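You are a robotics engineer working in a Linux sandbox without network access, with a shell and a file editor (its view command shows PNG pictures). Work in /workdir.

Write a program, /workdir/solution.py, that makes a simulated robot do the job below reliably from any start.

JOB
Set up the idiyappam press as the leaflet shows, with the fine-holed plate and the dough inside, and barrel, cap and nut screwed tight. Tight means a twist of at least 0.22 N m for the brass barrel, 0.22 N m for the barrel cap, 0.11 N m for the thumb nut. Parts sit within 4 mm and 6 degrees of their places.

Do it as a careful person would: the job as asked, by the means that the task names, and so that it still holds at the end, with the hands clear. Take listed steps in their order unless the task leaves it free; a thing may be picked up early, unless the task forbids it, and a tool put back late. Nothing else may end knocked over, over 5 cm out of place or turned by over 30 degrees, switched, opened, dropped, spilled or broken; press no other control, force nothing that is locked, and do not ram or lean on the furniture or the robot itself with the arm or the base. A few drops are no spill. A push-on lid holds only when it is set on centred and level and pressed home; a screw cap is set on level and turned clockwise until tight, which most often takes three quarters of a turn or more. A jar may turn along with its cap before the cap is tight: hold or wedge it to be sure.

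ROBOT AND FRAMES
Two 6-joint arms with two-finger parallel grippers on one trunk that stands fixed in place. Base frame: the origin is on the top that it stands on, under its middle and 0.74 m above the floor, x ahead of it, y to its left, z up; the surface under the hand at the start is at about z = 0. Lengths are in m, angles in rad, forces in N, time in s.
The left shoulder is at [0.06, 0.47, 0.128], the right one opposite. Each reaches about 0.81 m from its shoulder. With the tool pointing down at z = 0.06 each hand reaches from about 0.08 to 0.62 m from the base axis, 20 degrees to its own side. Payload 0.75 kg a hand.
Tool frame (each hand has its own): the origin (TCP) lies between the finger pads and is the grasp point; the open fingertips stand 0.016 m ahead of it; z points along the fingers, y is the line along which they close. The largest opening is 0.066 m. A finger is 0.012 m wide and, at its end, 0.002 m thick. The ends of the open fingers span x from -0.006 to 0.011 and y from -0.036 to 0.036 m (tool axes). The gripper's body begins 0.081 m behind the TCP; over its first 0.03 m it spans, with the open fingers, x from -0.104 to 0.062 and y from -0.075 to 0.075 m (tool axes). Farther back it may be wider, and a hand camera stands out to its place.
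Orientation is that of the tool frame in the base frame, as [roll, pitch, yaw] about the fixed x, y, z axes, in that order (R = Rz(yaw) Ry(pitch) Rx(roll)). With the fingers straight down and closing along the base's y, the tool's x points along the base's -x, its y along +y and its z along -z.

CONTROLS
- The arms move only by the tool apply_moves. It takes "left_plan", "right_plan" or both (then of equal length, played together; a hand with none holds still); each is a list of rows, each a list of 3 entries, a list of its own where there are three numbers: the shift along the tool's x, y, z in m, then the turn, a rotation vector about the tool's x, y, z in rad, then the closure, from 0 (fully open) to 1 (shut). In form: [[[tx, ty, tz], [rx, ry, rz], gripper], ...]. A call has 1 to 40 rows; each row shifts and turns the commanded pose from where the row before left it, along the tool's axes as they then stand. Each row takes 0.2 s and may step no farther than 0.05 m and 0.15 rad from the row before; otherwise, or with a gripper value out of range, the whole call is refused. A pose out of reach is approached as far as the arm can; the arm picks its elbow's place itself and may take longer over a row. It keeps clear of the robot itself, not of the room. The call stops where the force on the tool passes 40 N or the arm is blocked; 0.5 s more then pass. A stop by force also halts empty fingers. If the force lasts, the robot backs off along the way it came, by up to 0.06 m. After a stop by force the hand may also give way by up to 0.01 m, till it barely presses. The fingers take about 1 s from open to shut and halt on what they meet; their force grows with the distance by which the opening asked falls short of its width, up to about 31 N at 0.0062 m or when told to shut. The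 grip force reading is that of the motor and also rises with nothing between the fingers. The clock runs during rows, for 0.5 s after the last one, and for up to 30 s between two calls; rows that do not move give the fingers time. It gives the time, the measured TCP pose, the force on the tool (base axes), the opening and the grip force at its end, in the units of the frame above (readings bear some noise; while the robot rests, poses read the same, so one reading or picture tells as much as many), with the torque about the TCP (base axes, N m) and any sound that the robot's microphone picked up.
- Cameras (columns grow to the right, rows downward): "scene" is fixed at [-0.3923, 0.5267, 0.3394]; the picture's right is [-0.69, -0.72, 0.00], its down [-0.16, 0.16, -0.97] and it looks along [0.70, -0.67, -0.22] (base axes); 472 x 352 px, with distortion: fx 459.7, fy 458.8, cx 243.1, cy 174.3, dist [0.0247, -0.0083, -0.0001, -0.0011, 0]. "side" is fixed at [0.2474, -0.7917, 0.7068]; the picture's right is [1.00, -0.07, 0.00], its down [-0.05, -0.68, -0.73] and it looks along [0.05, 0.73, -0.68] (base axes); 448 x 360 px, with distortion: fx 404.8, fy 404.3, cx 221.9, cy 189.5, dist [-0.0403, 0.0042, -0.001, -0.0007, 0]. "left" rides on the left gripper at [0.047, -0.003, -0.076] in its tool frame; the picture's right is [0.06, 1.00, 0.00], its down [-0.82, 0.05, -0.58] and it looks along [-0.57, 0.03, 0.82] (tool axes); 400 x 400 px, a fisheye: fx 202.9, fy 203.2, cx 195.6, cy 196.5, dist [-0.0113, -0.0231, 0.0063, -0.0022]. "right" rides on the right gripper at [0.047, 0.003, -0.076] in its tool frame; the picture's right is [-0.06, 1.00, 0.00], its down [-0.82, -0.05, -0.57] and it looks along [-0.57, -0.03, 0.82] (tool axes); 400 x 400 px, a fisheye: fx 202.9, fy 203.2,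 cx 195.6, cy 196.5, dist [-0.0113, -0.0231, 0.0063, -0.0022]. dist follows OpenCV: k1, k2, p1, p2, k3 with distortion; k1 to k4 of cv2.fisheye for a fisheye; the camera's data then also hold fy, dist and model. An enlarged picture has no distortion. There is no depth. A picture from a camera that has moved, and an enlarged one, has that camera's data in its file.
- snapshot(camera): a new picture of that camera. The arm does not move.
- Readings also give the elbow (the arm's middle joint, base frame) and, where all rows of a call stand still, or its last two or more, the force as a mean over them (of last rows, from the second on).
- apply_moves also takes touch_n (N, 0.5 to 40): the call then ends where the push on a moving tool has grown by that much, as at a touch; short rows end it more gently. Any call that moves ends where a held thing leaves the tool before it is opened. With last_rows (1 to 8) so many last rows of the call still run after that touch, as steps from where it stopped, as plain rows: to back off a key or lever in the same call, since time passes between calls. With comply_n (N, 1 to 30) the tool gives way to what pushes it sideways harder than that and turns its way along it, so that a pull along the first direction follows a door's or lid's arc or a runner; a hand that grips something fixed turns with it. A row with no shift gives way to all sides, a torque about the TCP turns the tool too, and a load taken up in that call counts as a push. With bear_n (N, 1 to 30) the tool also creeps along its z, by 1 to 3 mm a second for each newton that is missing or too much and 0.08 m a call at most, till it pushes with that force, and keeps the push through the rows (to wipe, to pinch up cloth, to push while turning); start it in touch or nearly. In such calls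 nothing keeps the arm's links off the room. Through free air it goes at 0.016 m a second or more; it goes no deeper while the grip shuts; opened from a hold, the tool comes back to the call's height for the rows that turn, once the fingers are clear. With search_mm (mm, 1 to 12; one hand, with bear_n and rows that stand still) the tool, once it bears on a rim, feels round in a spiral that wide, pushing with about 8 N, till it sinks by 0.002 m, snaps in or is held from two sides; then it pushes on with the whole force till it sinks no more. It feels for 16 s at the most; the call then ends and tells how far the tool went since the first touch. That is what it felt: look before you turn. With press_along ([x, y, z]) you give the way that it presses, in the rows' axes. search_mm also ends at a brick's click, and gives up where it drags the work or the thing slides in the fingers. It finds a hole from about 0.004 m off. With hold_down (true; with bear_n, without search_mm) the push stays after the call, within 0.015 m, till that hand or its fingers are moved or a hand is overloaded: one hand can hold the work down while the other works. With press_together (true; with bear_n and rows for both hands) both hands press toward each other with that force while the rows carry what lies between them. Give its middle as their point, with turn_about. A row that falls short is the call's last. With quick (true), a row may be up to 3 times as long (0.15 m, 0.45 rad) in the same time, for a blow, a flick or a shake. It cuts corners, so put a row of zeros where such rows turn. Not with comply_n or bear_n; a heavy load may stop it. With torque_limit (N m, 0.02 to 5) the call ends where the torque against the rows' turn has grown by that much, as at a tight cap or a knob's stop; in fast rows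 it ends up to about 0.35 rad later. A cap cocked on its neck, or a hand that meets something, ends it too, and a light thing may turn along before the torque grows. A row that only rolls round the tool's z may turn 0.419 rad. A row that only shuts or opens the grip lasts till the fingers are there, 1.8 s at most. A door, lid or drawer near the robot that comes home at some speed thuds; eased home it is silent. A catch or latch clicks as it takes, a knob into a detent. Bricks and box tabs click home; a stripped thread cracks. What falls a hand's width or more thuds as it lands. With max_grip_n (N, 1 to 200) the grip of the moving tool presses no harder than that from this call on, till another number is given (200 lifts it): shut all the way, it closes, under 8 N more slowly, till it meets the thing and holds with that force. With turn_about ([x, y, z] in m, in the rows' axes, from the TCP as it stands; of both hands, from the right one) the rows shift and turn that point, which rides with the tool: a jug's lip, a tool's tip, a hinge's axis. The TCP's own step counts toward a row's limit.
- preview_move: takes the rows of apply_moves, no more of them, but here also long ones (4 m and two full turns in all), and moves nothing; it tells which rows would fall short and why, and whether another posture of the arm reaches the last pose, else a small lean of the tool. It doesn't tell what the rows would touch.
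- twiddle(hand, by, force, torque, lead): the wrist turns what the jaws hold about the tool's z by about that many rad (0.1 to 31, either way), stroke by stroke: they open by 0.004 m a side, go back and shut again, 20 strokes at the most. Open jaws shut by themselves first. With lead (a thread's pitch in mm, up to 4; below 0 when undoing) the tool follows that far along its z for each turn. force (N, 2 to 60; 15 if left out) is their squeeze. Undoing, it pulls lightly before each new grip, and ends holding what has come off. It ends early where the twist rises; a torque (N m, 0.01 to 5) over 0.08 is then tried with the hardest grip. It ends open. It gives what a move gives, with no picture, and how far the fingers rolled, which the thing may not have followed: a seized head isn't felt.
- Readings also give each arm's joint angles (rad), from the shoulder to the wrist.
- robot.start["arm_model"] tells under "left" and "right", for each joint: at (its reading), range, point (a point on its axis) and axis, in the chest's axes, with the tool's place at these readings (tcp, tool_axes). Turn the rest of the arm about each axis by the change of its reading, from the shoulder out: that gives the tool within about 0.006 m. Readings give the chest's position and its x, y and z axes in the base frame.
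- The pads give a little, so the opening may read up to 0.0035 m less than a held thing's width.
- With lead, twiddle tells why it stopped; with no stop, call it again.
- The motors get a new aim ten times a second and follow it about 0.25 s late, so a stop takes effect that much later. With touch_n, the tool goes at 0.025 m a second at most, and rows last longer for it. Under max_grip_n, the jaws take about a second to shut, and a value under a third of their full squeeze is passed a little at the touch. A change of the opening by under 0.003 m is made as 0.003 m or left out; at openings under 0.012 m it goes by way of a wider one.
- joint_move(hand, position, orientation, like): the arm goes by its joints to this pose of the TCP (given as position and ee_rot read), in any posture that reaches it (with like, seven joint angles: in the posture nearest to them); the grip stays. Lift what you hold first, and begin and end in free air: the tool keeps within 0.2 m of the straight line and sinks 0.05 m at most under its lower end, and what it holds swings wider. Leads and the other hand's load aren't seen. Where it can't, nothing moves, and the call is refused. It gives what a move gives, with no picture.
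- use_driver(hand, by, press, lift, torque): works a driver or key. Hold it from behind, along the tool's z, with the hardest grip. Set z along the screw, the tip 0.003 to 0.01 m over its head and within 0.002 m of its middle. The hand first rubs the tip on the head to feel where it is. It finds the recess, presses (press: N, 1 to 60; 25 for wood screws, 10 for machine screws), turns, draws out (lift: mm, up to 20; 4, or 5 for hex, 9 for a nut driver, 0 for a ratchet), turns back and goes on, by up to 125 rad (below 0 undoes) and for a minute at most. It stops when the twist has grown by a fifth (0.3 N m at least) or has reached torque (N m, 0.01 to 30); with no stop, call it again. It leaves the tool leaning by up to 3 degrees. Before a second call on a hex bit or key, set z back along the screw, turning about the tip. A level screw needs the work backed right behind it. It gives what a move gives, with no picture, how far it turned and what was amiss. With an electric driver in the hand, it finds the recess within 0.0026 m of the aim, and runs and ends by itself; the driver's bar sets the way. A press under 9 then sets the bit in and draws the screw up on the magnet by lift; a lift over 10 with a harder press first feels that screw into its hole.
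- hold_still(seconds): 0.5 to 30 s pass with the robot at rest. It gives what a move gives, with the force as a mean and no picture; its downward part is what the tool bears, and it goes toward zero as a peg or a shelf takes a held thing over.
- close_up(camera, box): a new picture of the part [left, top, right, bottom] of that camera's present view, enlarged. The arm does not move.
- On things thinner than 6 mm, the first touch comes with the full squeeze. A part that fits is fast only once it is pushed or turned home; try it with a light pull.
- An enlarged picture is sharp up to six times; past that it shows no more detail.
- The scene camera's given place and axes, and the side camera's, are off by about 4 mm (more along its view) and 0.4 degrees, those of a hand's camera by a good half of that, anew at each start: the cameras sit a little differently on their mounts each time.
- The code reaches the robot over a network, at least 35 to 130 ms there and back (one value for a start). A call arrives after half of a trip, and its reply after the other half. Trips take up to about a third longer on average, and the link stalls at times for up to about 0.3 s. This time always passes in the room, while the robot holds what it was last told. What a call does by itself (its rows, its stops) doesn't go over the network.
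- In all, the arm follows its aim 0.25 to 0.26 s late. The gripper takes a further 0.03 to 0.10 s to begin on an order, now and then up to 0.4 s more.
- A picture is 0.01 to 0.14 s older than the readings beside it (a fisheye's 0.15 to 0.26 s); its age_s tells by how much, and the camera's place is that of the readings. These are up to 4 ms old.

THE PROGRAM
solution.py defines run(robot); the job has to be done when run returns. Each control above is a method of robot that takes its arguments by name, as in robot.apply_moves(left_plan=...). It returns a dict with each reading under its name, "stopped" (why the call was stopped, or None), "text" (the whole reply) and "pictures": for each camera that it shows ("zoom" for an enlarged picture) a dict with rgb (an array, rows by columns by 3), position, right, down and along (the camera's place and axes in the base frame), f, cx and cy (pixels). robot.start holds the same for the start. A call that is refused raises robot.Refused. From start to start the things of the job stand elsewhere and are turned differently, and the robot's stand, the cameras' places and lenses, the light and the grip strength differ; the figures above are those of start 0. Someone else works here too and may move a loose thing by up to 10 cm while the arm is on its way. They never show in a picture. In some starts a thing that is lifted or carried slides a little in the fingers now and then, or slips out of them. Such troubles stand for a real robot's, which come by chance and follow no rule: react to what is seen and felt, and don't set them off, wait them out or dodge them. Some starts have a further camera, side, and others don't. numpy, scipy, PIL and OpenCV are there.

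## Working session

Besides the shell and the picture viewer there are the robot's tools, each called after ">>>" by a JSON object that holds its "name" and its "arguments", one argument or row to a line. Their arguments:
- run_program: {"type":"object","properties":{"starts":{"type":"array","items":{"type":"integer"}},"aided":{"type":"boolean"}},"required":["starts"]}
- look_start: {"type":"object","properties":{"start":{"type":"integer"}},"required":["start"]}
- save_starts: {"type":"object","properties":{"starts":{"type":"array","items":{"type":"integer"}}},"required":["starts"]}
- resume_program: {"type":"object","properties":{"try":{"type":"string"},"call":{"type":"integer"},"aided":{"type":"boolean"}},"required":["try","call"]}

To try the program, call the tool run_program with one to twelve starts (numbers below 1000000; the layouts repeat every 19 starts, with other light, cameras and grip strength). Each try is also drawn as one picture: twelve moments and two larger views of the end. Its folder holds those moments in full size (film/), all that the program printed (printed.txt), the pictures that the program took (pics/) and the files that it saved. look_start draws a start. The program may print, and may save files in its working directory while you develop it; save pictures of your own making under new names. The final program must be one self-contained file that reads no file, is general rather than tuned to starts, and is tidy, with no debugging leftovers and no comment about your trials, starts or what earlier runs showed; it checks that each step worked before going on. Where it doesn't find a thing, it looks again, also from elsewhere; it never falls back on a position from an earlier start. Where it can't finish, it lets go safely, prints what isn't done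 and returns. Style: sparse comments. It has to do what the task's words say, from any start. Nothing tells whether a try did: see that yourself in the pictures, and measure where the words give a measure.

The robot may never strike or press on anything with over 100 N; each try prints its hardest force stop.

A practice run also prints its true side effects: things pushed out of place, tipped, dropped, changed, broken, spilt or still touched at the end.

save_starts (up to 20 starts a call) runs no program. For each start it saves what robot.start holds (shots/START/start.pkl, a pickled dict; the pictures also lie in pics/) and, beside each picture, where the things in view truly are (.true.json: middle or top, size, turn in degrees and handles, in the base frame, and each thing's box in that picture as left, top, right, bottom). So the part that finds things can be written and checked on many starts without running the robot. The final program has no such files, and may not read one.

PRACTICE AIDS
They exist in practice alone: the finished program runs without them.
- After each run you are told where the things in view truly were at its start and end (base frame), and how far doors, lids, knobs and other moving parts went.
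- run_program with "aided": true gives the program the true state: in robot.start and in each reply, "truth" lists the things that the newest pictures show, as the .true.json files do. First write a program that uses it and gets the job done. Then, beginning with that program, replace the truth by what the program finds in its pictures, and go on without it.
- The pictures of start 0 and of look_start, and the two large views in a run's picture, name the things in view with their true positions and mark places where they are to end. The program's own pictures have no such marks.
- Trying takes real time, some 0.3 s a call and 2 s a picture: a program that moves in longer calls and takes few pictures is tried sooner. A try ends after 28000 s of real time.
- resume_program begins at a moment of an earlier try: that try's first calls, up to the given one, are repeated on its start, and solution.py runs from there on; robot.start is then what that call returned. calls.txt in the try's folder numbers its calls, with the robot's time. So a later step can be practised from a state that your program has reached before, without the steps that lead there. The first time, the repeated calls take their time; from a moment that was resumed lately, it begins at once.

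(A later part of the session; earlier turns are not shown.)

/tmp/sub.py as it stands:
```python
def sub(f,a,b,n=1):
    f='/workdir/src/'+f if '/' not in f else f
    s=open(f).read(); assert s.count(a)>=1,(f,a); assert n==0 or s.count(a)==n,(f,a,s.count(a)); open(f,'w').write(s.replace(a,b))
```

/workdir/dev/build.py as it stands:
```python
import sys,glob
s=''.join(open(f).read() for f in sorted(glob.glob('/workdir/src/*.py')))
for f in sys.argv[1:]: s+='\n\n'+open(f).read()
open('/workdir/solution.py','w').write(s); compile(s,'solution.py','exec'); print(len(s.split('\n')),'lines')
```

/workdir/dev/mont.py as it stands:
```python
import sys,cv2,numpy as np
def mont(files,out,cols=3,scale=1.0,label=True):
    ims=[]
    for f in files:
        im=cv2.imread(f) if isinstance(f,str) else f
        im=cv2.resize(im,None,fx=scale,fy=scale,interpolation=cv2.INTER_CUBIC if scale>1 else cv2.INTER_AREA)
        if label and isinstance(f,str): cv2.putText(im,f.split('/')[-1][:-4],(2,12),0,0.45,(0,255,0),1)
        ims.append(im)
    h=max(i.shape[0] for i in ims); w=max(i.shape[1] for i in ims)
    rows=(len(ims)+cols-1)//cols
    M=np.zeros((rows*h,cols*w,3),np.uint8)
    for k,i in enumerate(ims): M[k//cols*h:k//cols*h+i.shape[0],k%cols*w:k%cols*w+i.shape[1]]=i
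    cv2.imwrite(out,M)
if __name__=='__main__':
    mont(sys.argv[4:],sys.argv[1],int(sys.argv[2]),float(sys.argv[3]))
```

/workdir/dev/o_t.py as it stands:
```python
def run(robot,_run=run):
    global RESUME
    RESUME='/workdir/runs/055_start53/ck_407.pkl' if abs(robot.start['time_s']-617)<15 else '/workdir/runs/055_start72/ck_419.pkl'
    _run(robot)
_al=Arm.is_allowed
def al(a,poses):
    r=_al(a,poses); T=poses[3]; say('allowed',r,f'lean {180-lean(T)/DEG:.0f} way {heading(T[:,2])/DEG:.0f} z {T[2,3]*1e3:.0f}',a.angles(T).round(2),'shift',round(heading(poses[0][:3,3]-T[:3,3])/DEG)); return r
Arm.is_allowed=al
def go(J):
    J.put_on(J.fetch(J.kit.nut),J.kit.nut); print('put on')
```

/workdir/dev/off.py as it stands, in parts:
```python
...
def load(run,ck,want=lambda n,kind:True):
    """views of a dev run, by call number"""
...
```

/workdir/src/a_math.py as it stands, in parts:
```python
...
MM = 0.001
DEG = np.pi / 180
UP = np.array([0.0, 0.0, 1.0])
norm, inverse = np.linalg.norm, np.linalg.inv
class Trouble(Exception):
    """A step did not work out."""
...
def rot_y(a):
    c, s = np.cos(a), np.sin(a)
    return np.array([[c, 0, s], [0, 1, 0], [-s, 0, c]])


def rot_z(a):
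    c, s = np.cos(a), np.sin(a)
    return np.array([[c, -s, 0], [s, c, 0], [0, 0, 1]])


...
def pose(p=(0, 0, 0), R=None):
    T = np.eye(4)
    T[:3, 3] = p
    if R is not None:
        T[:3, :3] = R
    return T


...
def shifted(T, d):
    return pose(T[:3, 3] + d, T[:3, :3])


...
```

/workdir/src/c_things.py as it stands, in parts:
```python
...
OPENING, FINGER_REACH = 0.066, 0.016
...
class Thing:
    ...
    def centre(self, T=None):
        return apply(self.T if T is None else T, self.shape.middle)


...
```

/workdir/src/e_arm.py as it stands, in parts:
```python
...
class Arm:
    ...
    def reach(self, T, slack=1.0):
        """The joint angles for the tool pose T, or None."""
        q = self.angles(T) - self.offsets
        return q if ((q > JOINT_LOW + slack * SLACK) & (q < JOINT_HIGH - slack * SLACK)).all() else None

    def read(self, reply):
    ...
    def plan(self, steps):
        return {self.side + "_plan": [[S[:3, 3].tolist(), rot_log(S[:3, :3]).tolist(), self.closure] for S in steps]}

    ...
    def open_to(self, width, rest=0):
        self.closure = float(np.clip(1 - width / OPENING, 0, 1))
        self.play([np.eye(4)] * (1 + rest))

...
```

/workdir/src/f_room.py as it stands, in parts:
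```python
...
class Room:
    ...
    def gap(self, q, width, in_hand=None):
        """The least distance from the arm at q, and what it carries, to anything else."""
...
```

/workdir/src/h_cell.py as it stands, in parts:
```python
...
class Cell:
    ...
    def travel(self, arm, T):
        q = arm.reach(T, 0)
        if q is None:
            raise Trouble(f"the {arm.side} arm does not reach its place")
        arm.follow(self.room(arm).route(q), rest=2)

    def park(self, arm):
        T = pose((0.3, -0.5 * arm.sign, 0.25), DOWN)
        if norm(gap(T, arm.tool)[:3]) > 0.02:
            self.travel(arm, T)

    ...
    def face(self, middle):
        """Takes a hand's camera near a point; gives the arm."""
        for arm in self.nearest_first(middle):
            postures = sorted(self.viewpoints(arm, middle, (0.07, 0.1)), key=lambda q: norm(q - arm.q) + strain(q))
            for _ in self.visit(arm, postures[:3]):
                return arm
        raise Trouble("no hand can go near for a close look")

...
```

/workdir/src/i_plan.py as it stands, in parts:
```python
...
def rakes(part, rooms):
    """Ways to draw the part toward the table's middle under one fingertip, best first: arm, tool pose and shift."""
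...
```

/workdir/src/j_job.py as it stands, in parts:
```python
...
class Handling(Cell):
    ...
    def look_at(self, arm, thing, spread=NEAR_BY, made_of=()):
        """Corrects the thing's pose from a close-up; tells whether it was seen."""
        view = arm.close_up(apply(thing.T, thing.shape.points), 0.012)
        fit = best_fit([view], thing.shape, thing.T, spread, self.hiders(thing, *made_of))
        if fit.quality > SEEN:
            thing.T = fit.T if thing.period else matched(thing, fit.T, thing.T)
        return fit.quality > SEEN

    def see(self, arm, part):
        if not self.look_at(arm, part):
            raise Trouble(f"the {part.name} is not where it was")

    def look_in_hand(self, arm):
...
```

```bash
cd /workdir && ls runs/059_start53 | head -30; ls runs/059_start53/pics | tail -n 12; cat dev/o_dev.py
```

```text
calls.txt
film
film.png
log.pkl
log.txt
pics
printed.txt
solution.py
v0410.jpg
v0474.jpg
v0476.jpg
v0478.jpg
v0482.jpg
451_zoom.json
451_zoom.png
454_zoom.json
454_zoom.png
519_zoom.json
519_zoom.png
521_zoom.json
521_zoom.png
523_zoom.json
523_zoom.png
527_zoom.json
527_zoom.png
import pickle, os, time, traceback, glob
np.set_printoptions(suppress=True,linewidth=200,precision=2)
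NM={'stand':'press stand','plate rest':'plate rest','barrel':'brass barrel','cap':'barrel cap','plunger':'brass plunger','nut':'thumb nut','handle':'cross handle','dough':'dough roll','fine-holed plate':'fine-holed plate','leaflet':'leaflet','saucer':'steel saucer'}
RESUME=None; RB=None; LOGF=None; DEPTH=[0]; JOB=None
class Log:
    def __init__(s,robot,n=0): s.r=robot; s.n=n; s.log=[]; s.start=robot.start; s.Refused=robot.Refused; s.truth={}; s.t=0; s._add('start',{},robot.start)
    def _add(s,n,k,r):
        d={a:b for a,b in r.items() if a!='pictures'}; d['pictures']={}; d['call']=s.n; s.t=r.get('time_s',s.t)
        for t in r.get('truth') or []: s.truth[t['name']]=t
        for c,p in r.get('pictures',{}).items():
            f=sorted((x for x in os.listdir('pics') if x.endswith('_'+c+'.png')),key=lambda x:int(x.split('_')[0]))
            d['pictures'][c]=dict({a:b for a,b in p.items() if a!='rgb'},file=f[-1] if f else None); p['file']=f[-1] if f else None
        s.log.append((n,k,d))
        if r.get('stopped') or 'out of reach' in r.get('text','') or any(w in r.get('text','').lower() for w in('sound','heard')): say('!!',extra(r))
    def __getattr__(s,n):
        if n.startswith('__'): raise AttributeError(n)
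        def f(**k):
            s.n+=1
            try: r=getattr(s.r,n)(**k)
            except s.Refused as e: say('REFUSED',n,e); raise
            s._add(n,k,r); return r
        return f
    def save(s): pickle.dump(s.log,open('log.pkl','wb'))
def say(*a):
    if LOGF: print(f'{RB.n:4d} {RB.t:4.0f} '+' '*DEPTH[0],*a,file=LOGF,flush=True)
def state(J):
    K=J.kit; ix=lambda t:None if t is None else K.things.index(t)
    return dict(T=[t.T for t in K.things],n=RB.n,calibrated=J.calibrated,lists={k:[ix(t) for t in getattr(J,k)] for k in('fitted','to_do','tight')},
        arms=[dict({k:v for k,v in a.__dict__.items() if k not in('robot','load','reply','mate')},load=ix(a.load),reply={k:v for k,v in a.reply.items() if k!='pictures'}) for a in J.arms])
def ckpt(J,name):
    pickle.dump(state(J),open(f'ck_{RB.n}.pkl','wb')); say(f'== {name}: ck_{RB.n}')
def restore(cls,robot,path):
    s=pickle.load(open(path,'rb')); robot.n=s['n']; robot.start=dict(robot.start,**{k:v for a in s['arms'] for k,v in a['reply'].items() if k not in robot.start}); robot.start['pictures']={a['side']:a['lens'] for a in s['arms']}
    J=cls(robot); K=J.kit
    for t,T in zip(K.things,s['T']): t.T=T
    for k,v in s['lists'].items(): setattr(J,k,[K.things[i] for i in v])
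    J.calibrated=s['calibrated']
    for a,d in zip(J.arms,s['arms']): a.__dict__.update(d); a.load=None if d['load'] is None else K.things[d['load']]
    return J
def errs(J,only=None):
    out=[]
    for t in J.kit.things:
        if only and t not in only: continue
        if t.T is None: out.append(t.name[:7]+' NONE'); continue
        if t.name in NM and NM[t.name] in RB.truth:
            W=RB.truth[NM[t.name]]; out.append(f'{t.name[:7]} {((t.centre()-W["centre"])*1e3).round().astype(int)}')
        else: out.append(f'{t.name[:7]} {(t.centre()*1e3).round().astype(int)}')
    return ' '.join(out)
def overlay(v,items,name=None,k=1):
    im=cv2.resize(v.rgb[:,:,::-1].copy(),None,fx=k,fy=k,interpolation=cv2.INTER_CUBIC)
    for i,(shape,T) in enumerate(items):
        X=v.visible_edges(shape,T,[h for j,h in enumerate(items) if j!=i])[0]
        for u in v.project(apply(T,X)) if len(X) else []:
            u=np.round((u+0.5)*k-0.5).astype(int); im[u[1],u[0]]=(255,0,255); im[u[1],u[0]+1]=(255,255,0)
    if name: cv2.imwrite(name,im)
    return im
def rd(arm):
    r=arm.reply; s=arm.side; return f"F{np.array(r[s+'_ft_force'])} M{np.array(r[s+'_moment'])} w{arm.width*1e3:.1f} g{r[s+'_grip_force']} stop={r['stopped']}"
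def tr(name):
    t=RB.truth.get(NM.get(name,name)); return '' if t is None else f"true {t['centre']} yaw {t['yaw']} tilt {t['tilt']}"
def extra(r):
    return ' | '.join(l for l in r['text'].split('\n') if not l.startswith(('left_','right_','chest','time_s')))[:400]
SC=np.array([1e3,1e3,1e3,57.3,57.3,57.3])
def brief(x):
    if isinstance(x,Arm): return x.side
    if isinstance(x,Thing): return x.name[:7]
    if isinstance(x,np.ndarray) and x.shape==(4,4): return f'{(x[:3,3]*1e3).round().astype(int)}L{lean(x)/DEG:.0f}'.replace('  ',' ')
    if isinstance(x,(float,np.floating)): return f'{x:.3f}'
    if isinstance(x,(tuple,list)): return '('+','.join(map(brief,x[:4]))+')'
    if isinstance(x,(dict,Room,View)): return '.'
    return str(x)
_best_fit=best_fit
def best_fit(views,shape,guess,*a,**k):
    f=_best_fit(views,shape,guess,*a,**k); t=next((t for t in JOB.kit.things if t.shape is shape),JOB.kit.dough if len(shape.solids)==1 else JOB.kit.stand); W=RB.truth.get(NM.get(t.name))
    say(f'fit {t.name[:7]} q{f.quality:.2f} d',(gap(f.T,guess)*SC).round(1),'at',(f.T[:3,3]*1e3).round(1),f'L{lean(f.T)/DEG:.1f}','' if W is None else f'err {((t.centre(f.T)-W["centre"])*1e3).round(1)}')
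    overlay(views[0],[(shape,f.T)],f'v{RB.n:04d}.jpg'); return f
def traced(owner,name,after=None,before=None):
    g=getattr(owner,name) if owner else globals()[name]
    def f(*a,**k):
        shown=a[1:] if owner and owner is not Arm else a
        if before: before(*a)
        say(name,*[brief(x) for x in shown]); DEPTH[0]+=1; t=time.process_time()
        try: r=g(*a,**k)
        except Trouble as e: say('x',e); raise
        finally: DEPTH[0]-=1
        t=time.process_time()-t
        if r is not None or after: say('->',name,'' if r is None else brief(r),after(*a) if after else '')
        return r
    if owner: setattr(owner,name,f)
    else: globals()[name]=f
for _n in('draw_out','put_down','set_aside','free_hands','pick','put_on','is_seated','turn_handle','look_round','screw','screw_against','place_stand','calibrate','find_press','find_on_press'):
    traced(Job,_n)
traced(Job,'recover',before=lambda J,p:ckpt(J,'recover'))
traced(Job,'take_stock',lambda J,p:errs(J))
traced(Job,'search',lambda J,v,t:errs(J,[t])+' '+brief(t.T)+' '+tr(t.name))
traced(Job,'is_on_stem')
_vfs=Job.view_from_sides
def vfs(J,thing,spot):
    n=RB.n; V=_vfs(J,thing,spot); say('spot',spot,'views',len(V)); ckpt(J,f'viewed from {n}'); return V
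Job.view_from_sides=vfs
traced(Job,'mount',lambda J,p:tr(p.name),lambda J,p:ckpt(J,'mount '+p.name))
traced(Job,'tighten',lambda J,p:tr(p.name),lambda J,p:ckpt(J,'tighten '+p.name))
traced(Job,'close_on',lambda J,a,p:f'w{a.width*1e3:.1f}')
traced(Job,'stroke',lambda J,a,p,*_:tr(p.name)+f' z{a.tool[2,3]*1e3:.1f}')
traced(Job,'lower',lambda J,a,T,*_:f'left {(gap(a.load.T,T)*SC).round(1)}')
traced(None,'hole_count')
traced(Job,'insert',before=lambda J,a,p,T:say('entry',(gap(p.T,T)*SC).round(1)))
_trace=Arm.trace
def _tr(a,poses,**k):
    if len(poses)==len(SPIRAL) and a.load and k.get('rest')==1 and norm(poses[0][:3,3]-poses[-1][:3,3])<0.001:
        z=a.tool[2,3]; _trace(a,poses,**k); say(f'wiggle {(z-poses[-1][2,3])*1e3:.1f}>{(a.tool[2,3]-poses[-1][2,3])*1e3:.1f} at {a.load.T[2,3]*1e3:.0f}')
    else: _trace(a,poses,**k)
Arm.trace=_tr
_next_hop=next_hop
def next_hop(part,*a,**k):
    r=_next_hop(part,*a,**k)
    if r is None: say('hop none'); return r
    arm,G,stop=r; say('hop',part.name[:7],arm.side,'tilt',round(np.arccos(np.clip(-G[2,2],-1,1))/DEG),None if stop is None else brief(stop[0])); return r
def go(J):
    J.work(); print('left to do:',[p.name for p in J.to_do],f'calls {RB.n} t {RB.t:.0f} cpu {time.process_time():.0f}')
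def run(robot):
    global RB,LOGF,JOB
    RB=Log(robot); LOGF=open('log.txt','w')
    try:
        JOB=restore(Job,RB,RESUME) if RESUME else Job(RB)
        go(JOB)
    except Exception: print(traceback.format_exc()[-1200:])
    finally: RB.save()
def reread(J,n):
    RB.n=n
    for a in J.arms: a.read(RB.start); a.aim=None; a.closure=float(np.clip(1-a.width/OPENING,0,1))
def yaws(tag,*names):
    RB.snapshot(camera='scene'); print(tag,' '.join(f"{n} {RB.truth[NM[n]]['yaw']:.0f} z{RB.truth[NM[n]]['centre'][2]}" for n in names))
```

```bash
cd /workdir && python3 dev/mont.py /tmp/m.png 2 1 runs/059_start53/v0474.jpg runs/059_start53/v0476.jpg runs/059_start53/v0478.jpg runs/059_start53/v0482.jpg; grep -v allowed runs/059_start53/log.txt | cut -c1-200
```

```text
 407  618  hop none
 407  618  draw_out nut (.,.)
 410  646   fit nut q0.68 d [-1.2 -4.1  0.4 -0.2 -0.2 -0.1] at [  -2.4 -356.3    0.4] L0.3 err [ 3.  -0.3 -0.4]
 474  660   fit nut q0.64 d [ 0.  -0.2  0.  -0.3 -0.1 -0.4] at [  -2.4 -356.5    0.4] L0.7 err [ 3.  -0.4 -0.4]
 476  663   fit nut q0.68 d [ 1.4  0.2  1.2 -0.4 -0.5  1.1] at [  -1.  -356.3    1.6] L1.2 err [ 4.3 -0.2  0.8]
 478  665   fit nut q0.67 d [-0.5 -0.2 -0.6 -0.1  0.  -0.7] at [  -1.5 -356.5    1. ] L1.3 err [ 3.8 -0.4  0.2]
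 482  673   fit nut q0.14 d [-0.5 -1.1  0.3  0.  -0.   0.1] at [  61.5 -308.9    1.3] L1.3 err [ 9.8 -1.7  0.5]
 482  673   x the nut did not follow the fingertip
```

View /tmp/m.png

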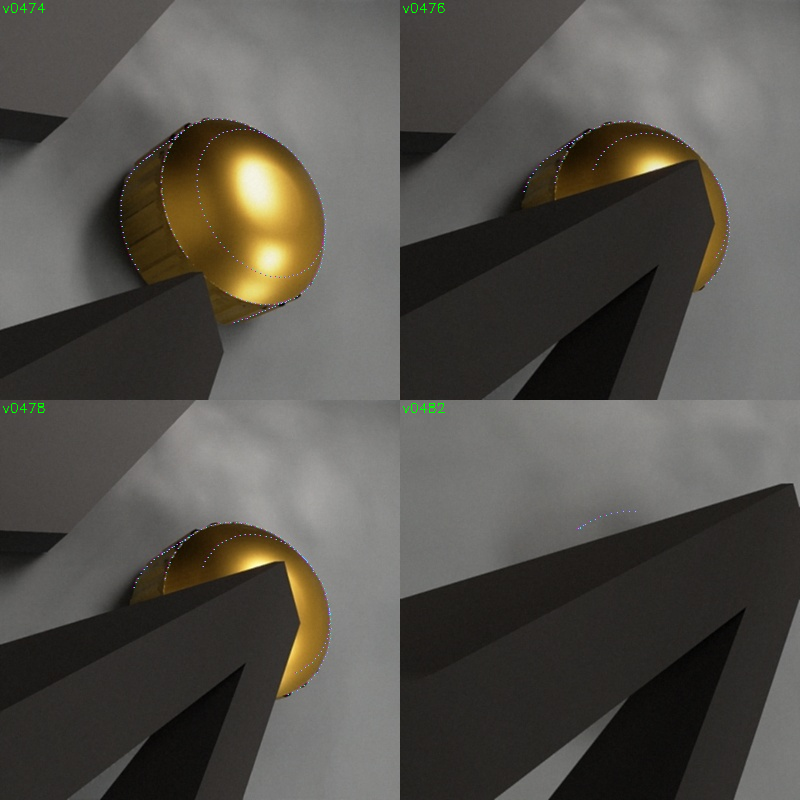

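```bash
cd /workdir && cat > /tmp/e1.py <<'EOF'
exec(open('/tmp/sub.py').read())
sub('j_job.py','''        if not self.look_at(arm, part):
            raise Trouble(f"the {part.name} did not follow the fingertip")
''','''        self.see(self.face(part.centre()), part)
''')
EOF
python3 /tmp/e1.py && python3 dev/build.py dev/o_dev.py dev/o_t.py && echo built; tail -n 5 runs/055_start72/log.txt | cut -c1-200; grep -n "ck_419" runs/055_start72/log.txt
```

```text
2137 lines
built
 563 1020    fit nut q0.66 d [-0.1  0.1  0.6 -0.  -0.2  0.3] at [   5.4 -352.8    0.6] L0.6 err [ 3.7 -0.7 -0.2]
 564 1022    !! right hand out of reach, approached as far as the arm can: row 3 (row 3: the arm would meet the robot's body; short by 0.003 m and 0.0 rad) | right joints allow a turn about the tool's
 564 1022    x the right arm was stopped on its way
 564 1022   x the right arm was stopped on its way
 564 1022  free_hands
276: 419  650  == mount nut: ck_419
```

>>> {"name": "resume_program", "arguments": {
  "try": "055_start53",
  "call": 407,
  "aided": true
}}

```text
start 53: the program ran to its end; ended at 677 s after 76 calls; force stops 0; side effects: none; picture: runs/060_start53/film.png
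truly, at the start (base frame, m): press stand middle [0.186, -0.031, 0.036], turned 105.0 degrees; fine-holed plate middle [0.292, 0.232, 0.026], turned -105.0 degrees; dough roll middle [0.102, 0.309, 0.027], turned -110.0 degrees; brass plunger middle [0.185, -0.215, 0.053], turned 27.0 degrees; cross handle middle [0.258, -0.302, 0.008], turned 99.0 degrees; brass barrel middle [0.124, 0.122, 0.029], turned -6.0 degrees; barrel cap middle [0.08, -0.259, 0.012], turned -73.0 degrees; thumb nut middle [-0.005, -0.356, 0.01], turned 56.0 degrees; steel canister middle [0.54, 0.57, 0.068], turned -76.0 degrees; star plate middle [0.313, 0.309, 0.026], turned -105.0 degrees; leaflet middle [0.495, -0.085, 0.133], turned -92.0 degrees; plate rest middle [0.292, 0.232, 0.011], turned -105.0 degrees; slotted plate middle [0.272, 0.154, 0.026], turned -75.0 degrees; steel saucer middle [0.102, 0.309, 0.006], turned -110.0 degrees
truly, at the end (base frame, m): press stand middle [0.186, -0.031, 0.036], turned 105.0 degrees; brass plunger middle [0.187, -0.03, 0.173], turned 59.0 degrees; cross handle middle [0.186, -0.03, 0.207], turned 150.0 degrees; brass barrel middle [0.186, -0.031, 0.1], turned -135.0 degrees; barrel cap middle [0.186, -0.031, 0.14], turned -43.0 degrees; thumb nut middle [0.012, -0.344, 0.01], turned 56.0 degrees; star plate middle [0.313, 0.309, 0.026], turned -105.0 degrees; steel canister middle [0.54, 0.57, 0.068], turned -76.0 degrees; plate rest middle [0.292, 0.232, 0.011], turned -105.0 degrees; steel saucer middle [0.102, 0.309, 0.006], turned -110.0 degrees; leaflet middle [0.495, -0.085, 0.133], turned -92.0 degrees; slotted plate middle [0.272, 0.154, 0.026], turned -75.0 degrees
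Traceback (most recent call last):
  File "solution.py", line 2117, in run
    go(JOB)
    ~~^^^^^
  File "solution.py", line 2136, in go
    J.put_on(J.fetch(J.kit.nut),J.kit.nut); print('put on')
             ~~~~~~~^^^^^^^^^^^
  File "solution.py", line 1699, in fetch
    self.draw_out(part, rooms)
    ~~~~~~~~~~~~~^^^^^^^^^^^^^
  File "solution.py", line 2074, in f
    try: r=g(*a,**k)
           ~^^^^^^^^
  File "solution.py", line 1589, in draw_out
    self.see(self.face(part.centre()), part)
    ~~~~~~~~^^^^^^^^^^^^^^^^^^^^^^^^^^^^^^^^
  File "solution.py", line 1500, in see
    raise Trouble(f"the {part.name} is not where it was")
<run_path>.Trouble: the nut is not where it was
```

```bash
cd /workdir && grep -v "allowed False" runs/060_start53/log.txt | cut -c1-200; ls runs/060_start53/v*.jpg; python3 dev/mont.py /tmp/m.png 3 1 $(ls runs/060_start53/v*.jpg)
```

```text
 407  618  hop none
 407  618  draw_out nut (.,.)
 410  645   fit nut q0.68 d [-1.2 -3.9  0.5 -0.1 -0.1 -0. ] at [  -2.4 -356.1    0.5] L0.2 err [ 3.  -0.1 -0.3]
 471  645   allowed True lean 63 way -143 z 46 [ 1.29  0.22  2.49  0.57  1.46 -0.79] shift 37
 474  660   fit nut q0.65 d [-0.1 -0.4 -0.1 -0.4 -0.  -0.4] at [  -2.5 -356.5    0.4] L0.5 err [ 2.9 -0.5 -0.4]
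 476  663   fit nut q0.67 d [ 1.1  0.1  0.9 -0.4 -0.4  0.7] at [  -1.4 -356.5    1.3] L1.1 err [ 4.  -0.3  0.5]
 478  664   fit nut q0.71 d [ 0.   0.  -0.  -0.2 -0.1 -0.3] at [  -1.3 -356.4    1.3] L1.3 err [ 4.  -0.3  0.5]
 483  676   fit nut q0.08 d [ 0.5 -0.  -0.2 -0.   0.  -0.2] at [  62.6 -307.8    1.1] L1.3 err [50.9 36.4  0.3]
 483  676   x the nut is not where it was
runs/060_start53/v0410.jpg
runs/060_start53/v0474.jpg
runs/060_start53/v0476.jpg
runs/060_start53/v0478.jpg
runs/060_start53/v0483.jpg
```

View /tmp/m.png

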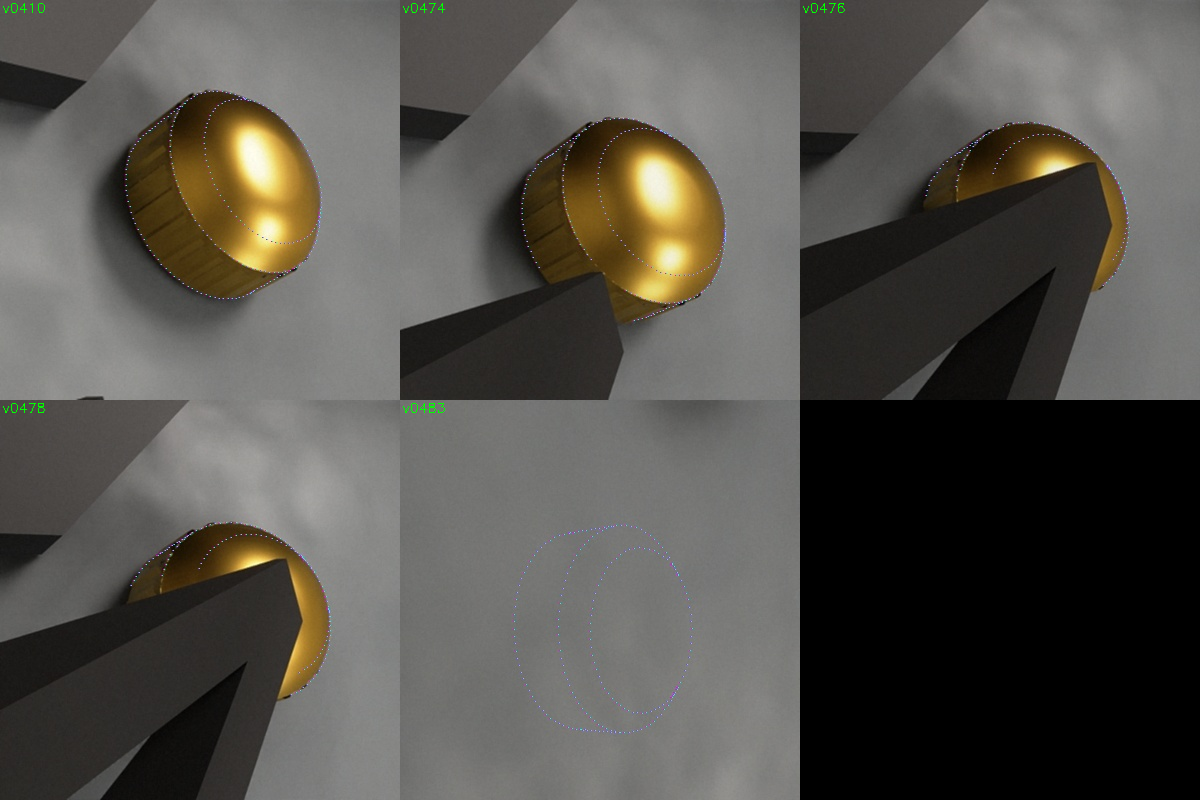

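```bash
cd /workdir && cat dev/rd.py; python3 dev/rd.py 060_start53 472 483 'thumb nut' | cut -c1-220;  python3 dev/rd.py 059_start53 472 483 'thumb nut' | cut -c1-220
```

```text
"""rd.py run from to: readings"""
import sys,pickle,glob,numpy as np
np.set_printoptions(suppress=True,linewidth=200,precision=2)
run=glob.glob('/workdir/runs/'+sys.argv[1])[0]
for n,k,r in pickle.load(open(run+'/log.pkl','rb')):
    if int(sys.argv[2])<=r['call']<=int(sys.argv[3]) and n not in('close_up','snapshot'):
        h=k.get('hand') or ('left' if 'left_plan' in k else 'right'); rows=k.get(h+'_plan') or []
        T={t['name']:t for t in r.get('truth') or []}
        print(r['call'],n[:5],h[0],len(rows),'sum',(np.sum([x[0] for x in rows],0)*1e3).round(1) if rows else '','pos',(np.array(r[h+'_position'])*1e3).round(1),'F',r[h+'_ft_force'],'M',r[h+'_moment'],'w',r[h+'_gripper_width'],'g',r[h+'_grip_force'],r['stopped'] and r['stopped'][:30],*[(T[x]['centre'],T[x]['yaw'],T[x].get('tilt')) for x in sys.argv[4:] if x in T])
472 apply r 3 sum [3.2 3.8 1.4] pos [  53.8 -296.6   91.9] F [1.9, 4.0, -2.4] M [-0.1, 0.01, 0.04] w 0.0661 g 0.1 None ([-0.005, -0.356, 0.01], 56.0, 0)
473 apply r 6 sum [-3.  -2.6 57.6] pos [  14.4 -326.3   65.5] F [1.2, 0.7, 1.4] M [-0.12, 0.09, 0.09] w 0.0661 g 0.1 None ([-0.005, -0.356, 0.01], 56.0, 0)
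475 apply r 11 sum [ 4.4  9.4 30.4] pos [ -10.1 -346.2   58.2] F [1.4, 3.9, -2.7] M [-0.11, 0.05, 0.09] w 0.0661 g 0.1 None ([-0.005, -0.356, 0.01], 56.0, 0)
477 apply r 3 sum [-0.6 -4.5  1.6] pos [  -9.8 -347.1   55.4] F [0.2, 1.4, 1.0] M [-0.09, 0.08, 0.04] w 0.0661 g 0.0 None ([-0.005, -0.356, 0.01], 56.0, 0)
479 apply r 4 sum [-3.8 -5.3  2.2] pos [  -8.5 -346.9   52.3] F [3.7, 1.0, 17.3] M [-0.12, -0.37, 0.11] w 0.0641 g 0.1 None ([-0.005, -0.356, 0.01], 56.0, 0)
480 apply r 22 sum [-15.4 -32.5 -73.9] pos [  52.4 -298.8   49.4] F [-1.5, -3.8, 1.4] M [0.08, -0.08, -0.08] w 0.0661 g 0.0 None ([0.012, -0.344, 0.01], 56.0, 0)
481 apply r 5 sum [ 18.7  37.1 -22.2] pos [  52.9 -298.6   92.9] F [-0.1, -0.7, -3.3] M [0.05, -0.11, -0.01] w 0.0661 g 0.0 None ([0.012, -0.344, 0.01], 56.0, 0)
482 apply r 15 sum [ 27.4 -55.7 -33.3] pos [ 135.1 -298.6   85.2] F [0.2, 0.7, 1.5] M [-0.08, 0.12, 0.08] w 0.0661 g 0.0 None ([0.012, -0.344, 0.01], 56.0, 0)
472 apply r 3 sum [3.3 3.6 1.4] pos [  53.7 -297.    92.1] F [1.6, 3.7, -2.3] M [-0.06, 0.05, -0.01] w 0.0661 g 0.1 None ([-0.005, -0.356, 0.01], 56.0, 0)
473 apply r 6 sum [-3.3 -2.9 58. ] pos [  14.3 -326.6   65.2] F [1.2, 0.9, 1.7] M [-0.04, 0.06, 0.08] w 0.0661 g 0.1 None ([-0.005, -0.356, 0.01], 56.0, 0)
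475 apply r 11 sum [ 4.5  9.9 29.7] pos [ -10.2 -346.4   58.5] F [1.6, 3.2, -2.9] M [-0.13, 0.03, 0.07] w 0.0661 g 0.0 None ([-0.005, -0.356, 0.01], 56.0, 0)
477 apply r 3 sum [-0.9 -4.9  0.6] pos [  -9.3 -347.    55.3] F [-0.4, 0.0, 2.9] M [-0.06, 0.12, -0.03] w 0.0661 g 0.0 None ([-0.005, -0.356, 0.01], 56.0, 0)
479 apply r 4 sum [-3.1 -4.8  4.3] pos [  -8.  -346.1   52.2] F [5.9, 3.1, 22.2] M [-0.06, -0.6, 0.13] w 0.0636 g 0.0 None ([-0.006, -0.356, 0.01], 55.0, 0)
480 apply r 22 sum [-15.9 -32.8 -74.6] pos [  46.9 -302.3   53.3] F [-7.0, -6.8, 16.5] M [-0.29, -0.11, -0.19] w 0.0636 g 0.1 None ([0.049, -0.314, 0.011], 55.0, 7)
481 apply r 5 sum [ 20.   36.4 -21.9] pos [  54.6 -298.7   91. ] F [0.8, -0.6, -3.7] M [0.05, -0.03, -0.05] w 0.0661 g 0.1 None ([0.052, -0.307, 0.01], 49.0, 0)
```

```bash
cd /workdir && python3 - <<'EOF'
import pickle,re
L=pickle.load(open('runs/060_start53/log.pkl','rb'))
al={int(l.split()[0]):l.strip() for l in open('runs/060_start53/log.txt') if 'allowed' in l}
k=0
for n,kk,r in L:
    if n=='preview_move':
        k+=1
        if k==1 or k==61: print(r['text'][:900])
        if 30<k: print(al[r['call']][10:], re.findall(r'row (\d): ([a-z\' ]+); short by ([\d.]+) m',r['text'])[:3])
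EOF
```

```text
right hand would fall short: row 3 (row 3: the arm would meet the robot's body; short by 0.008 m and 0.0 rad; another posture of the arm reaches the last pose)
 allowed False lean 63 way -143 z 46 [ 1.3   0.21  2.5   0.57  1.45 -0.79] shift 37 [('3', "the arm would meet the robot's body", '0.005')]
 allowed False lean 63 way -145 z 46 [ 1.28  0.2   2.52  0.59  1.44 -0.79] shift 35 [('3', "the arm would meet the robot's body", '0.006')]
 allowed False lean 60 way -143 z 46 [ 1.32  0.16  2.52  0.57  1.43 -0.77] shift 37 [('3', "the arm would meet the robot's body", '0.005')]
 allowed False lean 66 way -135 z 51 [ 1.32  0.23  2.49  0.49  1.52 -1.36] shift 45 [('3', "the arm would meet the robot's body", '0.026')]
 allowed False lean 63 way -147 z 46 [ 1.25  0.2   2.53  0.6   1.43 -0.79] shift 32 [('3', "the arm would meet the robot's body", '0.009')]
 allowed False lean 60 way -145 z 46 [ 1.29  0.16  2.53  0.59  1.42 -0.76] shift 35 [('3', "the arm would meet the robot's body", '0.008')]
 allowed False lean 63 way -130 z 46 [1.3  0.21 2.51 0.38 1.49 1.22] shift 50 [('2', "the arm would meet the robot's body", '0.02')]
 allowed False lean 60 way -147 z 46 [ 1.27  0.15  2.55  0.6   1.41 -0.76] shift 32 [('3', "the arm would meet the robot's body", '0.011')]
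 allowed False lean 63 way -150 z 46 [ 1.22  0.19  2.55  0.62  1.42 -0.79] shift 30 [('3', "the arm would meet the robot's body", '0.014')]
 allowed False lean 57 way -145 z 46 [ 1.31  0.11  2.55  0.59  1.39 -0.74] shift 35 [('3', "the arm would meet the robot's body", '0.008')]
 allowed False lean 66 way -138 z 51 [ 1.29  0.22  2.5   0.5   1.51 -1.36] shift 43 [('3', "the arm would meet the robot's body", '0.026')]
 allowed False lean 60 way -150 z 46 [ 1.24  0.14  2.56  0.62  1.4  -0.76] shift 30 [('3', "the arm would meet the robot's body", '0.014')]
 allowed False lean 57 way -147 z 46 [ 1.29  0.1   2.56  0.6   1.38 -0.74] shift 32 [('3', "the arm would meet the robot's body", '0.011')]
 allowed False lean 63 way -152 z 46 [ 1.2   0.18  2.56  0.63  1.41 -0.79] shift 28 [('3', "the arm would meet the robot's body", '0.02')]
 allowed False lean 66 way -140 z 51 [ 1.27  0.22  2.51  0.52  1.5  -1.35] shift 40 [('3', "the arm would meet the robot's body", '0.026')]
 allowed False lean 63 way -138 z 51 [ 1.31  0.18  2.52  0.5   1.49 -1.34] shift 43 [('3', "the arm would meet the robot's body", '0.037')]
 allowed False lean 63 way -132 z 46 [1.27 0.2  2.52 0.39 1.48 1.22] shift 47 [('2', "the arm would meet the robot's body", '0.02')]
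 allowed False lean 60 way -130 z 46 [1.31 0.16 2.53 0.38 1.47 1.23] shift 50 [('2', "the arm would meet the robot's body", '0.023')]
 allowed False lean 57 way -150 z 46 [ 1.26  0.09  2.58  0.62  1.37 -0.73] shift 30 [('3', "the arm would meet the robot's body", '0.018')]
 allowed False lean 54 way -147 z 45 [ 1.31  0.06  2.58  0.6   1.35 -0.71] shift 32 [('3', "the arm would meet the robot's body", '0.015')]
 allowed False lean 60 way -152 z 46 [ 1.21  0.13  2.58  0.63  1.39 -0.76] shift 28 [('3', "the arm would meet the robot's body", '0.021')]
 allowed False lean 63 way -155 z 46 [ 1.17  0.17  2.58  0.65  1.4  -0.79] shift 25 [('3', "the arm would meet the robot's body", '0.026')]
 allowed False lean 66 way -135 z 51 [1.3  0.23 2.5  0.46 1.52 1.77] shift 45 [('3', "the arm would meet the robot's body", '0.006')]
 allowed False lean 66 way -143 z 51 [ 1.24  0.21  2.53  0.53  1.49 -1.35] shift 37 [('4', "the arm would meet the robot's body", '0.009')]
 allowed False lean 63 way -140 z 51 [ 1.28  0.17  2.53  0.52  1.48 -1.33] shift 40 [('3', "the arm would meet the robot's body", '0.037')]
 allowed False lean 60 way -138 z 51 [ 1.32  0.13  2.54  0.5   1.46 -1.32] shift 43 [('2', "the arm would meet the robot's body", '0.005')]
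 allowed False lean 54 way -150 z 45 [ 1.28  0.05  2.59  0.61  1.34 -0.7 ] shift 30 [('3', "the arm would meet the robot's body", '0.018')]
 allowed False lean 57 way -152 z 46 [ 1.23  0.09  2.59  0.63  1.36 -0.73] shift 28 [('3', "the arm would meet the robot's body", '0.021')]
 allowed False lean 60 way -155 z 46 [ 1.19  0.12  2.59  0.65  1.38 -0.76] shift 25 [('3', "the arm would meet the robot's body", '0.026')]
 allowed False lean 63 way -158 z 46 [ 1.14  0.16  2.59  0.66  1.39 -0.79] shift 22 [('3', "the arm would meet the robot's body", '0.029')]
every row is in reach
 allowed True lean 63 way -143 z 46 [ 1.29  0.22  2.49  0.57  1.46 -0.79] shift 37 []
```

```bash
cd /workdir && cp dev/o_t.py dev/o_rake.py && cat > dev/o_t.py <<'EOF'
def run(robot,_run=run):
    global RESUME
    RESUME='/workdir/runs/055_start53/ck_407.pkl'
    _run(robot)
import re
def go(J):
    part=J.kit.nut; arm=J.arms[1]; J.park(arm.mate); part.T=pose((-0.0024,-0.3563,0.0004))
    room=J.room(arm,part); top=np.r_[part.centre()[:2],0.019]; C=[]
    for opening in (0.066,0.05,0.03,0.0):
      for way,slope,roll in itertools.product(np.arange(-165,-110,2.5)*DEG,np.arange(45,86,5)*DEG,np.arange(-165,181,15)*DEG):
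        R=rot_z(way)@rot_y(np.pi-slope)@rot_z(roll)
        tool=pose(top-R@(3.5*MM,-np.sign(roll)*(opening/2+2*MM),FINGER_REACH),R); d=rot_z(way)[:,0]
        qs=[arm.reach(shifted(tool,k*d),0.05) for k in (0,-0.05)]
        if all(q is not None for q in qs) and min(room.gap(q,opening) for q in qs)>2*MM and qs[0][0]>1.27: C.append((opening,way,slope,roll,tool,d,qs[0]))
    print(len(C))
    arm.open_to(OPENING); J.travel(arm,shifted(rakes(part,[room])[0][1],[0.064,0.048,0.04]))
    out=[]
    for opening,way,slope,roll,tool,d,q in C[::max(1,len(C)//900+1)]:
        aims=[arm.aim]+[shifted(tool,k*d+z*UP) for k,z in((-0.08,0.04),(-0.04,0.0),(0.02,0.0))]
        arm.closure=1-opening/0.066
        t=RB.preview_move(**arm.plan(inverse(A)@B for A,B in zip(aims,aims[1:])))['text']
        m=re.findall(r"row (\d): ([a-z' ]+); short by ([\d.]+) m",t)
        out.append((opening,round(way/DEG,1),round(slope/DEG),round(roll/DEG),q,m,t))
    pickle.dump(out,open('prev.pkl','wb'))
EOF
python3 dev/build.py dev/o_dev.py dev/o_t.py
```

```text
2151 lines
```

>>> {"name": "resume_program", "arguments": {
  "try": "055_start53",
  "call": 407
}}

```text
start 53: the program ran to its end; ended at 696 s after 502 calls; force stops 0; side effects: none; picture: runs/061_start53/film.png
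truly, at the start (base frame, m): press stand middle [0.186, -0.031, 0.036], turned 105.0 degrees; fine-holed plate middle [0.292, 0.232, 0.026], turned -105.0 degrees; dough roll middle [0.102, 0.309, 0.027], turned -110.0 degrees; brass plunger middle [0.185, -0.215, 0.053], turned 27.0 degrees; cross handle middle [0.258, -0.302, 0.008], turned 99.0 degrees; brass barrel middle [0.124, 0.122, 0.029], turned -6.0 degrees; barrel cap middle [0.08, -0.259, 0.012], turned -73.0 degrees; thumb nut middle [-0.005, -0.356, 0.01], turned 56.0 degrees; steel canister middle [0.54, 0.57, 0.068], turned -76.0 degrees; star plate middle [0.313, 0.309, 0.026], turned -105.0 degrees; leaflet middle [0.495, -0.085, 0.133], turned -92.0 degrees; plate rest middle [0.292, 0.232, 0.011], turned -105.0 degrees; slotted plate middle [0.272, 0.154, 0.026], turned -75.0 degrees; steel saucer middle [0.102, 0.309, 0.006], turned -110.0 degrees
truly, at the end (base frame, m): press stand middle [0.186, -0.031, 0.036], turned 105.0 degrees; brass plunger middle [0.187, -0.03, 0.173], turned 59.0 degrees; cross handle middle [0.186, -0.03, 0.207], turned 150.0 degrees; brass barrel middle [0.186, -0.031, 0.1], turned -135.0 degrees; barrel cap middle [0.186, -0.031, 0.14], turned -43.0 degrees; thumb nut middle [-0.005, -0.356, 0.01], turned 56.0 degrees; star plate middle [0.313, 0.309, 0.026], turned -105.0 degrees; steel canister middle [0.54, 0.57, 0.068], turned -76.0 degrees; plate rest middle [0.292, 0.232, 0.011], turned -105.0 degrees; steel saucer middle [0.102, 0.309, 0.006], turned -110.0 degrees; slotted plate middle [0.272, 0.154, 0.026], turned -75.0 degrees
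500
```

```bash
cd /workdir && python3 - <<'EOF'
import pickle,numpy as np
np.set_printoptions(precision=2,suppress=True)
O=pickle.load(open('runs/061_start53/prev.pkl','rb'))
R=[]
for op,way,sl,roll,q,m,t in O:
    if not m: x=20 if 'fall short' not in t else -99
    else:
        r=int(m[0][0]); x={1:-80,2:-40,3:20}[r]-float(m[0][2])*1e3
    R.append((x,op,way,sl,roll,q,m[0][1][:25] if m else t[:80]))
R.sort(key=lambda r:-r[0])
for r in R[:45]: print(*r)
import collections
print(collections.Counter((r[1],r[4]) for r in R))
EOF
```

```text
20 0.066 -142.5 60 105 [ 1.29  0.12  2.54  0.51  1.47 -1.05] every row is in reach
20 0.066 -142.5 65 120 [ 1.28  0.22  2.49  0.54  1.51 -0.83] every row is in reach
20 0.066 -140.0 65 105 [ 1.29  0.21  2.49  0.5   1.53 -1.09] every row is in reach
20 0.066 -137.5 60 -90 [1.29 0.11 2.54 0.44 1.5  1.79] every row is in reach
20 0.066 -137.5 65 -75 [1.3  0.2  2.49 0.47 1.54 2.04] every row is in reach
20 0.066 -137.5 65 90 [ 1.29  0.19  2.5   0.46  1.54 -1.37] every row is in reach
20 0.066 -135.0 65 -90 [1.29 0.2  2.5  0.43 1.55 1.75] every row is in reach
20 0.066 -135.0 70 -90 [1.27 0.28 2.47 0.43 1.6  1.73] every row is in reach
20 0.066 -135.0 70 90 [ 1.3   0.28  2.45  0.45  1.6  -1.4 ] every row is in reach
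20 0.066 -132.5 70 -90 [1.3  0.28 2.45 0.41 1.61 1.72] every row is in reach
20 0.05 -145.0 55 105 [ 1.28  0.06  2.57  0.51  1.4  -1.03] every row is in reach
20 0.05 -142.5 60 105 [ 1.27  0.15  2.53  0.5   1.46 -1.07] every row is in reach
20 0.05 -140.0 60 105 [ 1.3   0.16  2.52  0.49  1.46 -1.08] every row is in reach
20 0.05 -140.0 65 105 [ 1.27  0.24  2.49  0.49  1.51 -1.11] every row is in reach
20 0.05 -137.5 65 -75 [1.28 0.23 2.49 0.46 1.52 2.02] every row is in reach
20 0.05 -137.5 65 90 [ 1.28  0.23  2.49  0.46  1.52 -1.39] every row is in reach
20 0.05 -137.5 65 105 [ 1.3   0.24  2.47  0.48  1.52 -1.11] every row is in reach
20 0.03 -145.0 50 105 [ 1.29  0.02  2.59  0.49  1.33 -1.  ] every row is in reach
20 0.03 -140.0 55 -75 [1.28 0.1  2.56 0.45 1.4  2.07] every row is in reach
20 0.03 -137.5 60 -75 [1.29 0.19 2.51 0.44 1.46 2.03] every row is in reach
20 0.03 -137.5 60 90 [ 1.29  0.19  2.51  0.45  1.45 -1.37] every row is in reach
20 0.0 -140.0 50 -75 [1.28 0.08 2.57 0.42 1.32 2.08] every row is in reach
20 0.0 -140.0 50 120 [ 1.3   0.1   2.55  0.44  1.32 -0.79] every row is in reach
20 0.0 -137.5 55 -75 [1.28 0.17 2.53 0.41 1.38 2.03] every row is in reach
16.0 0.066 -142.5 55 90 [ 1.29  0.02  2.58  0.49  1.44 -1.28] the arm would meet the ro
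16.0 0.066 -140.0 55 -90 [1.29 0.02 2.59 0.45 1.45 1.84] the arm would meet the ro
16.0 0.05 -142.5 60 120 [ 1.29  0.17  2.51  0.52  1.45 -0.81] the arm would meet the ro
16.0 0.03 -137.5 60 105 [ 1.31  0.2   2.5   0.46  1.45 -1.1 ] the arm would meet the ro
16.0 0.0 -142.5 45 -75 [ 1.29 -0.01  2.61  0.43  1.27  2.13] the arm would meet the ro
15.0 0.066 -147.5 50 90 [ 1.29 -0.09  2.64  0.51  1.38 -1.21] the arm would meet the ro
15.0 0.066 -147.5 55 105 [ 1.27  0.02  2.59  0.54  1.41 -1.  ] the arm would meet the ro
15.0 0.066 -145.0 55 105 [ 1.3   0.03  2.58  0.53  1.42 -1.  ] the arm would meet the ro
15.0 0.066 -140.0 60 -75 [1.29 0.11 2.54 0.48 1.49 2.08] the arm would meet the ro
15.0 0.05 -152.5 45 90 [ 1.27 -0.16  2.68  0.52  1.3  -1.15] the arm would meet the ro
15.0 0.05 -142.5 55 105 [ 1.3   0.07  2.56  0.5   1.41 -1.03] the arm would meet the ro
15.0 0.05 -140.0 60 -75 [1.28 0.14 2.53 0.47 1.47 2.06] the arm would meet the ro
15.0 0.05 -137.5 60 90 [ 1.3   0.15  2.52  0.46  1.48 -1.35] the arm would meet the ro
15.0 0.05 -135.0 65 90 [ 1.31  0.24  2.47  0.44  1.53 -1.39] the arm would meet the ro
15.0 0.03 -142.5 55 120 [ 1.29  0.12  2.54  0.49  1.38 -0.79] the arm would meet the ro
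15.0 0.03 -140.0 60 105 [ 1.28  0.2   2.51  0.47  1.44 -1.1 ] the arm would meet the ro
15.0 0.0 -142.5 50 120 [ 1.27  0.09  2.57  0.45  1.31 -0.79] the arm would meet the ro
15.0 0.0 -137.5 55 -60 [1.28 0.16 2.53 0.42 1.38 2.3 ] the arm would meet the ro
15.0 0.0 -135.0 55 -75 [1.3  0.17 2.51 0.4  1.39 2.03] the arm would meet the ro
14.0 0.066 -145.0 60 120 [ 1.28  0.14  2.53  0.55  1.45 -0.78] the arm would meet the ro
14.0 0.066 -140.0 60 90 [ 1.29  0.11  2.54  0.48  1.49 -1.33] the arm would meet the ro
Counter({(0.066, -90): 12, (0.066, 90): 12, (0.066, 105): 11, (0.05, -75): 11, (0.05, 90): 11, (0.066, 75): 11, (0.066, -45): 11, (0.066, 120): 10, (0.05, 105): 10, (0.05, -90): 10, (0.05, 75): 10, (0.05, -105): 10, (0.066, -105): 10, (0.066, 60): 10, (0.05, -45): 10, (0.066, -75): 9, (0.066, -60): 9, (0.03, 105): 8, (0.03, -75): 8, (0.03, 90): 8, (0.05, 120): 8, (0.03, -60): 8, (0.03, 75): 8, (0.03, -105): 8, (0.03, 60): 8, (0.03, 30): 8, (0.03, 45): 8, (0.05, 60): 8, (0.05, -60): 8, (0.03, -45): 8, (0.066, 135): 7, (0.03, -90): 7, (0.0, 15): 7, (0.03, 15): 7, (0.03, -120): 7, (0.0, -45): 7, (0.0, -75): 6, (0.03, 120): 6, (0.0, -60): 6, (0.0, 90): 6, (0.0, -90): 6, (0.0, 75): 6, (0.066, 0): 6, (0.03, 0): 6, (0.0, 0): 6, (0.0, 30): 6, (0.0, 45): 6, (0.05, 45): 6, (0.066, -120): 6, (0.05, -30): 6, (0.03, -30): 6, (0.0, -30): 6, (0.0, 60): 5, (0.05, 30): 5, (0.0, 120): 4, (0.0, 105): 4, (0.03, 135): 4, (0.05, 135): 4, (0.0, -105): 4, (0.05, 15): 4, (0.05, -120): 4, (0.066, -30): 4, (0.0, -120): 3, (0.066, 45): 3, (0.03, -135): 3, (0.0, 135): 2, (0.066, 180): 2, (0.066, 150): 2, (0.05, 150): 2, (0.03, 150): 2, (0.05, 165): 2, (0.066, 165): 2, (0.05, 180): 2, (0.03, 165): 2, (0.03, 180): 2, (0.0, 180): 2, (0.0, -135): 2, (0.03, -165): 2, (0.03, -150): 2, (0.05, -165): 1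, (0.05, -135): 1})
```

```bash
cd /workdir && python3 - <<'EOF'
import pickle,numpy as np,glob
np.set_printoptions(precision=3,suppress=True)
for f in ['runs/055_start53/ck_407.pkl','runs/055_start72/ck_419.pkl']:
    s=pickle.load(open(f,'rb')); print(s['arms'][1]['offsets'],s['arms'][1]['trim'])
S=pickle.load(open(sorted(glob.glob('shots/*/start.pkl'))[0],'rb'))
for j in S['arm_model']['right'].get('joints',[]): print(j)
print(S['arm_model']['right'].keys())
EOF
```

```text
[ 0.001 -0.003 -0.006  0.029 -0.012  0.032] [-0.002 -0.     0.003  0.001 -0.     0.002]
[ 0.003 -0.003 -0.006  0.029 -0.012  0.034] [ 0.002  0.003 -0.007  0.     0.006 -0.001]
dict_keys(['at', 'range', 'point', 'axis', 'slides', 'tcp', 'tool_axes'])
```

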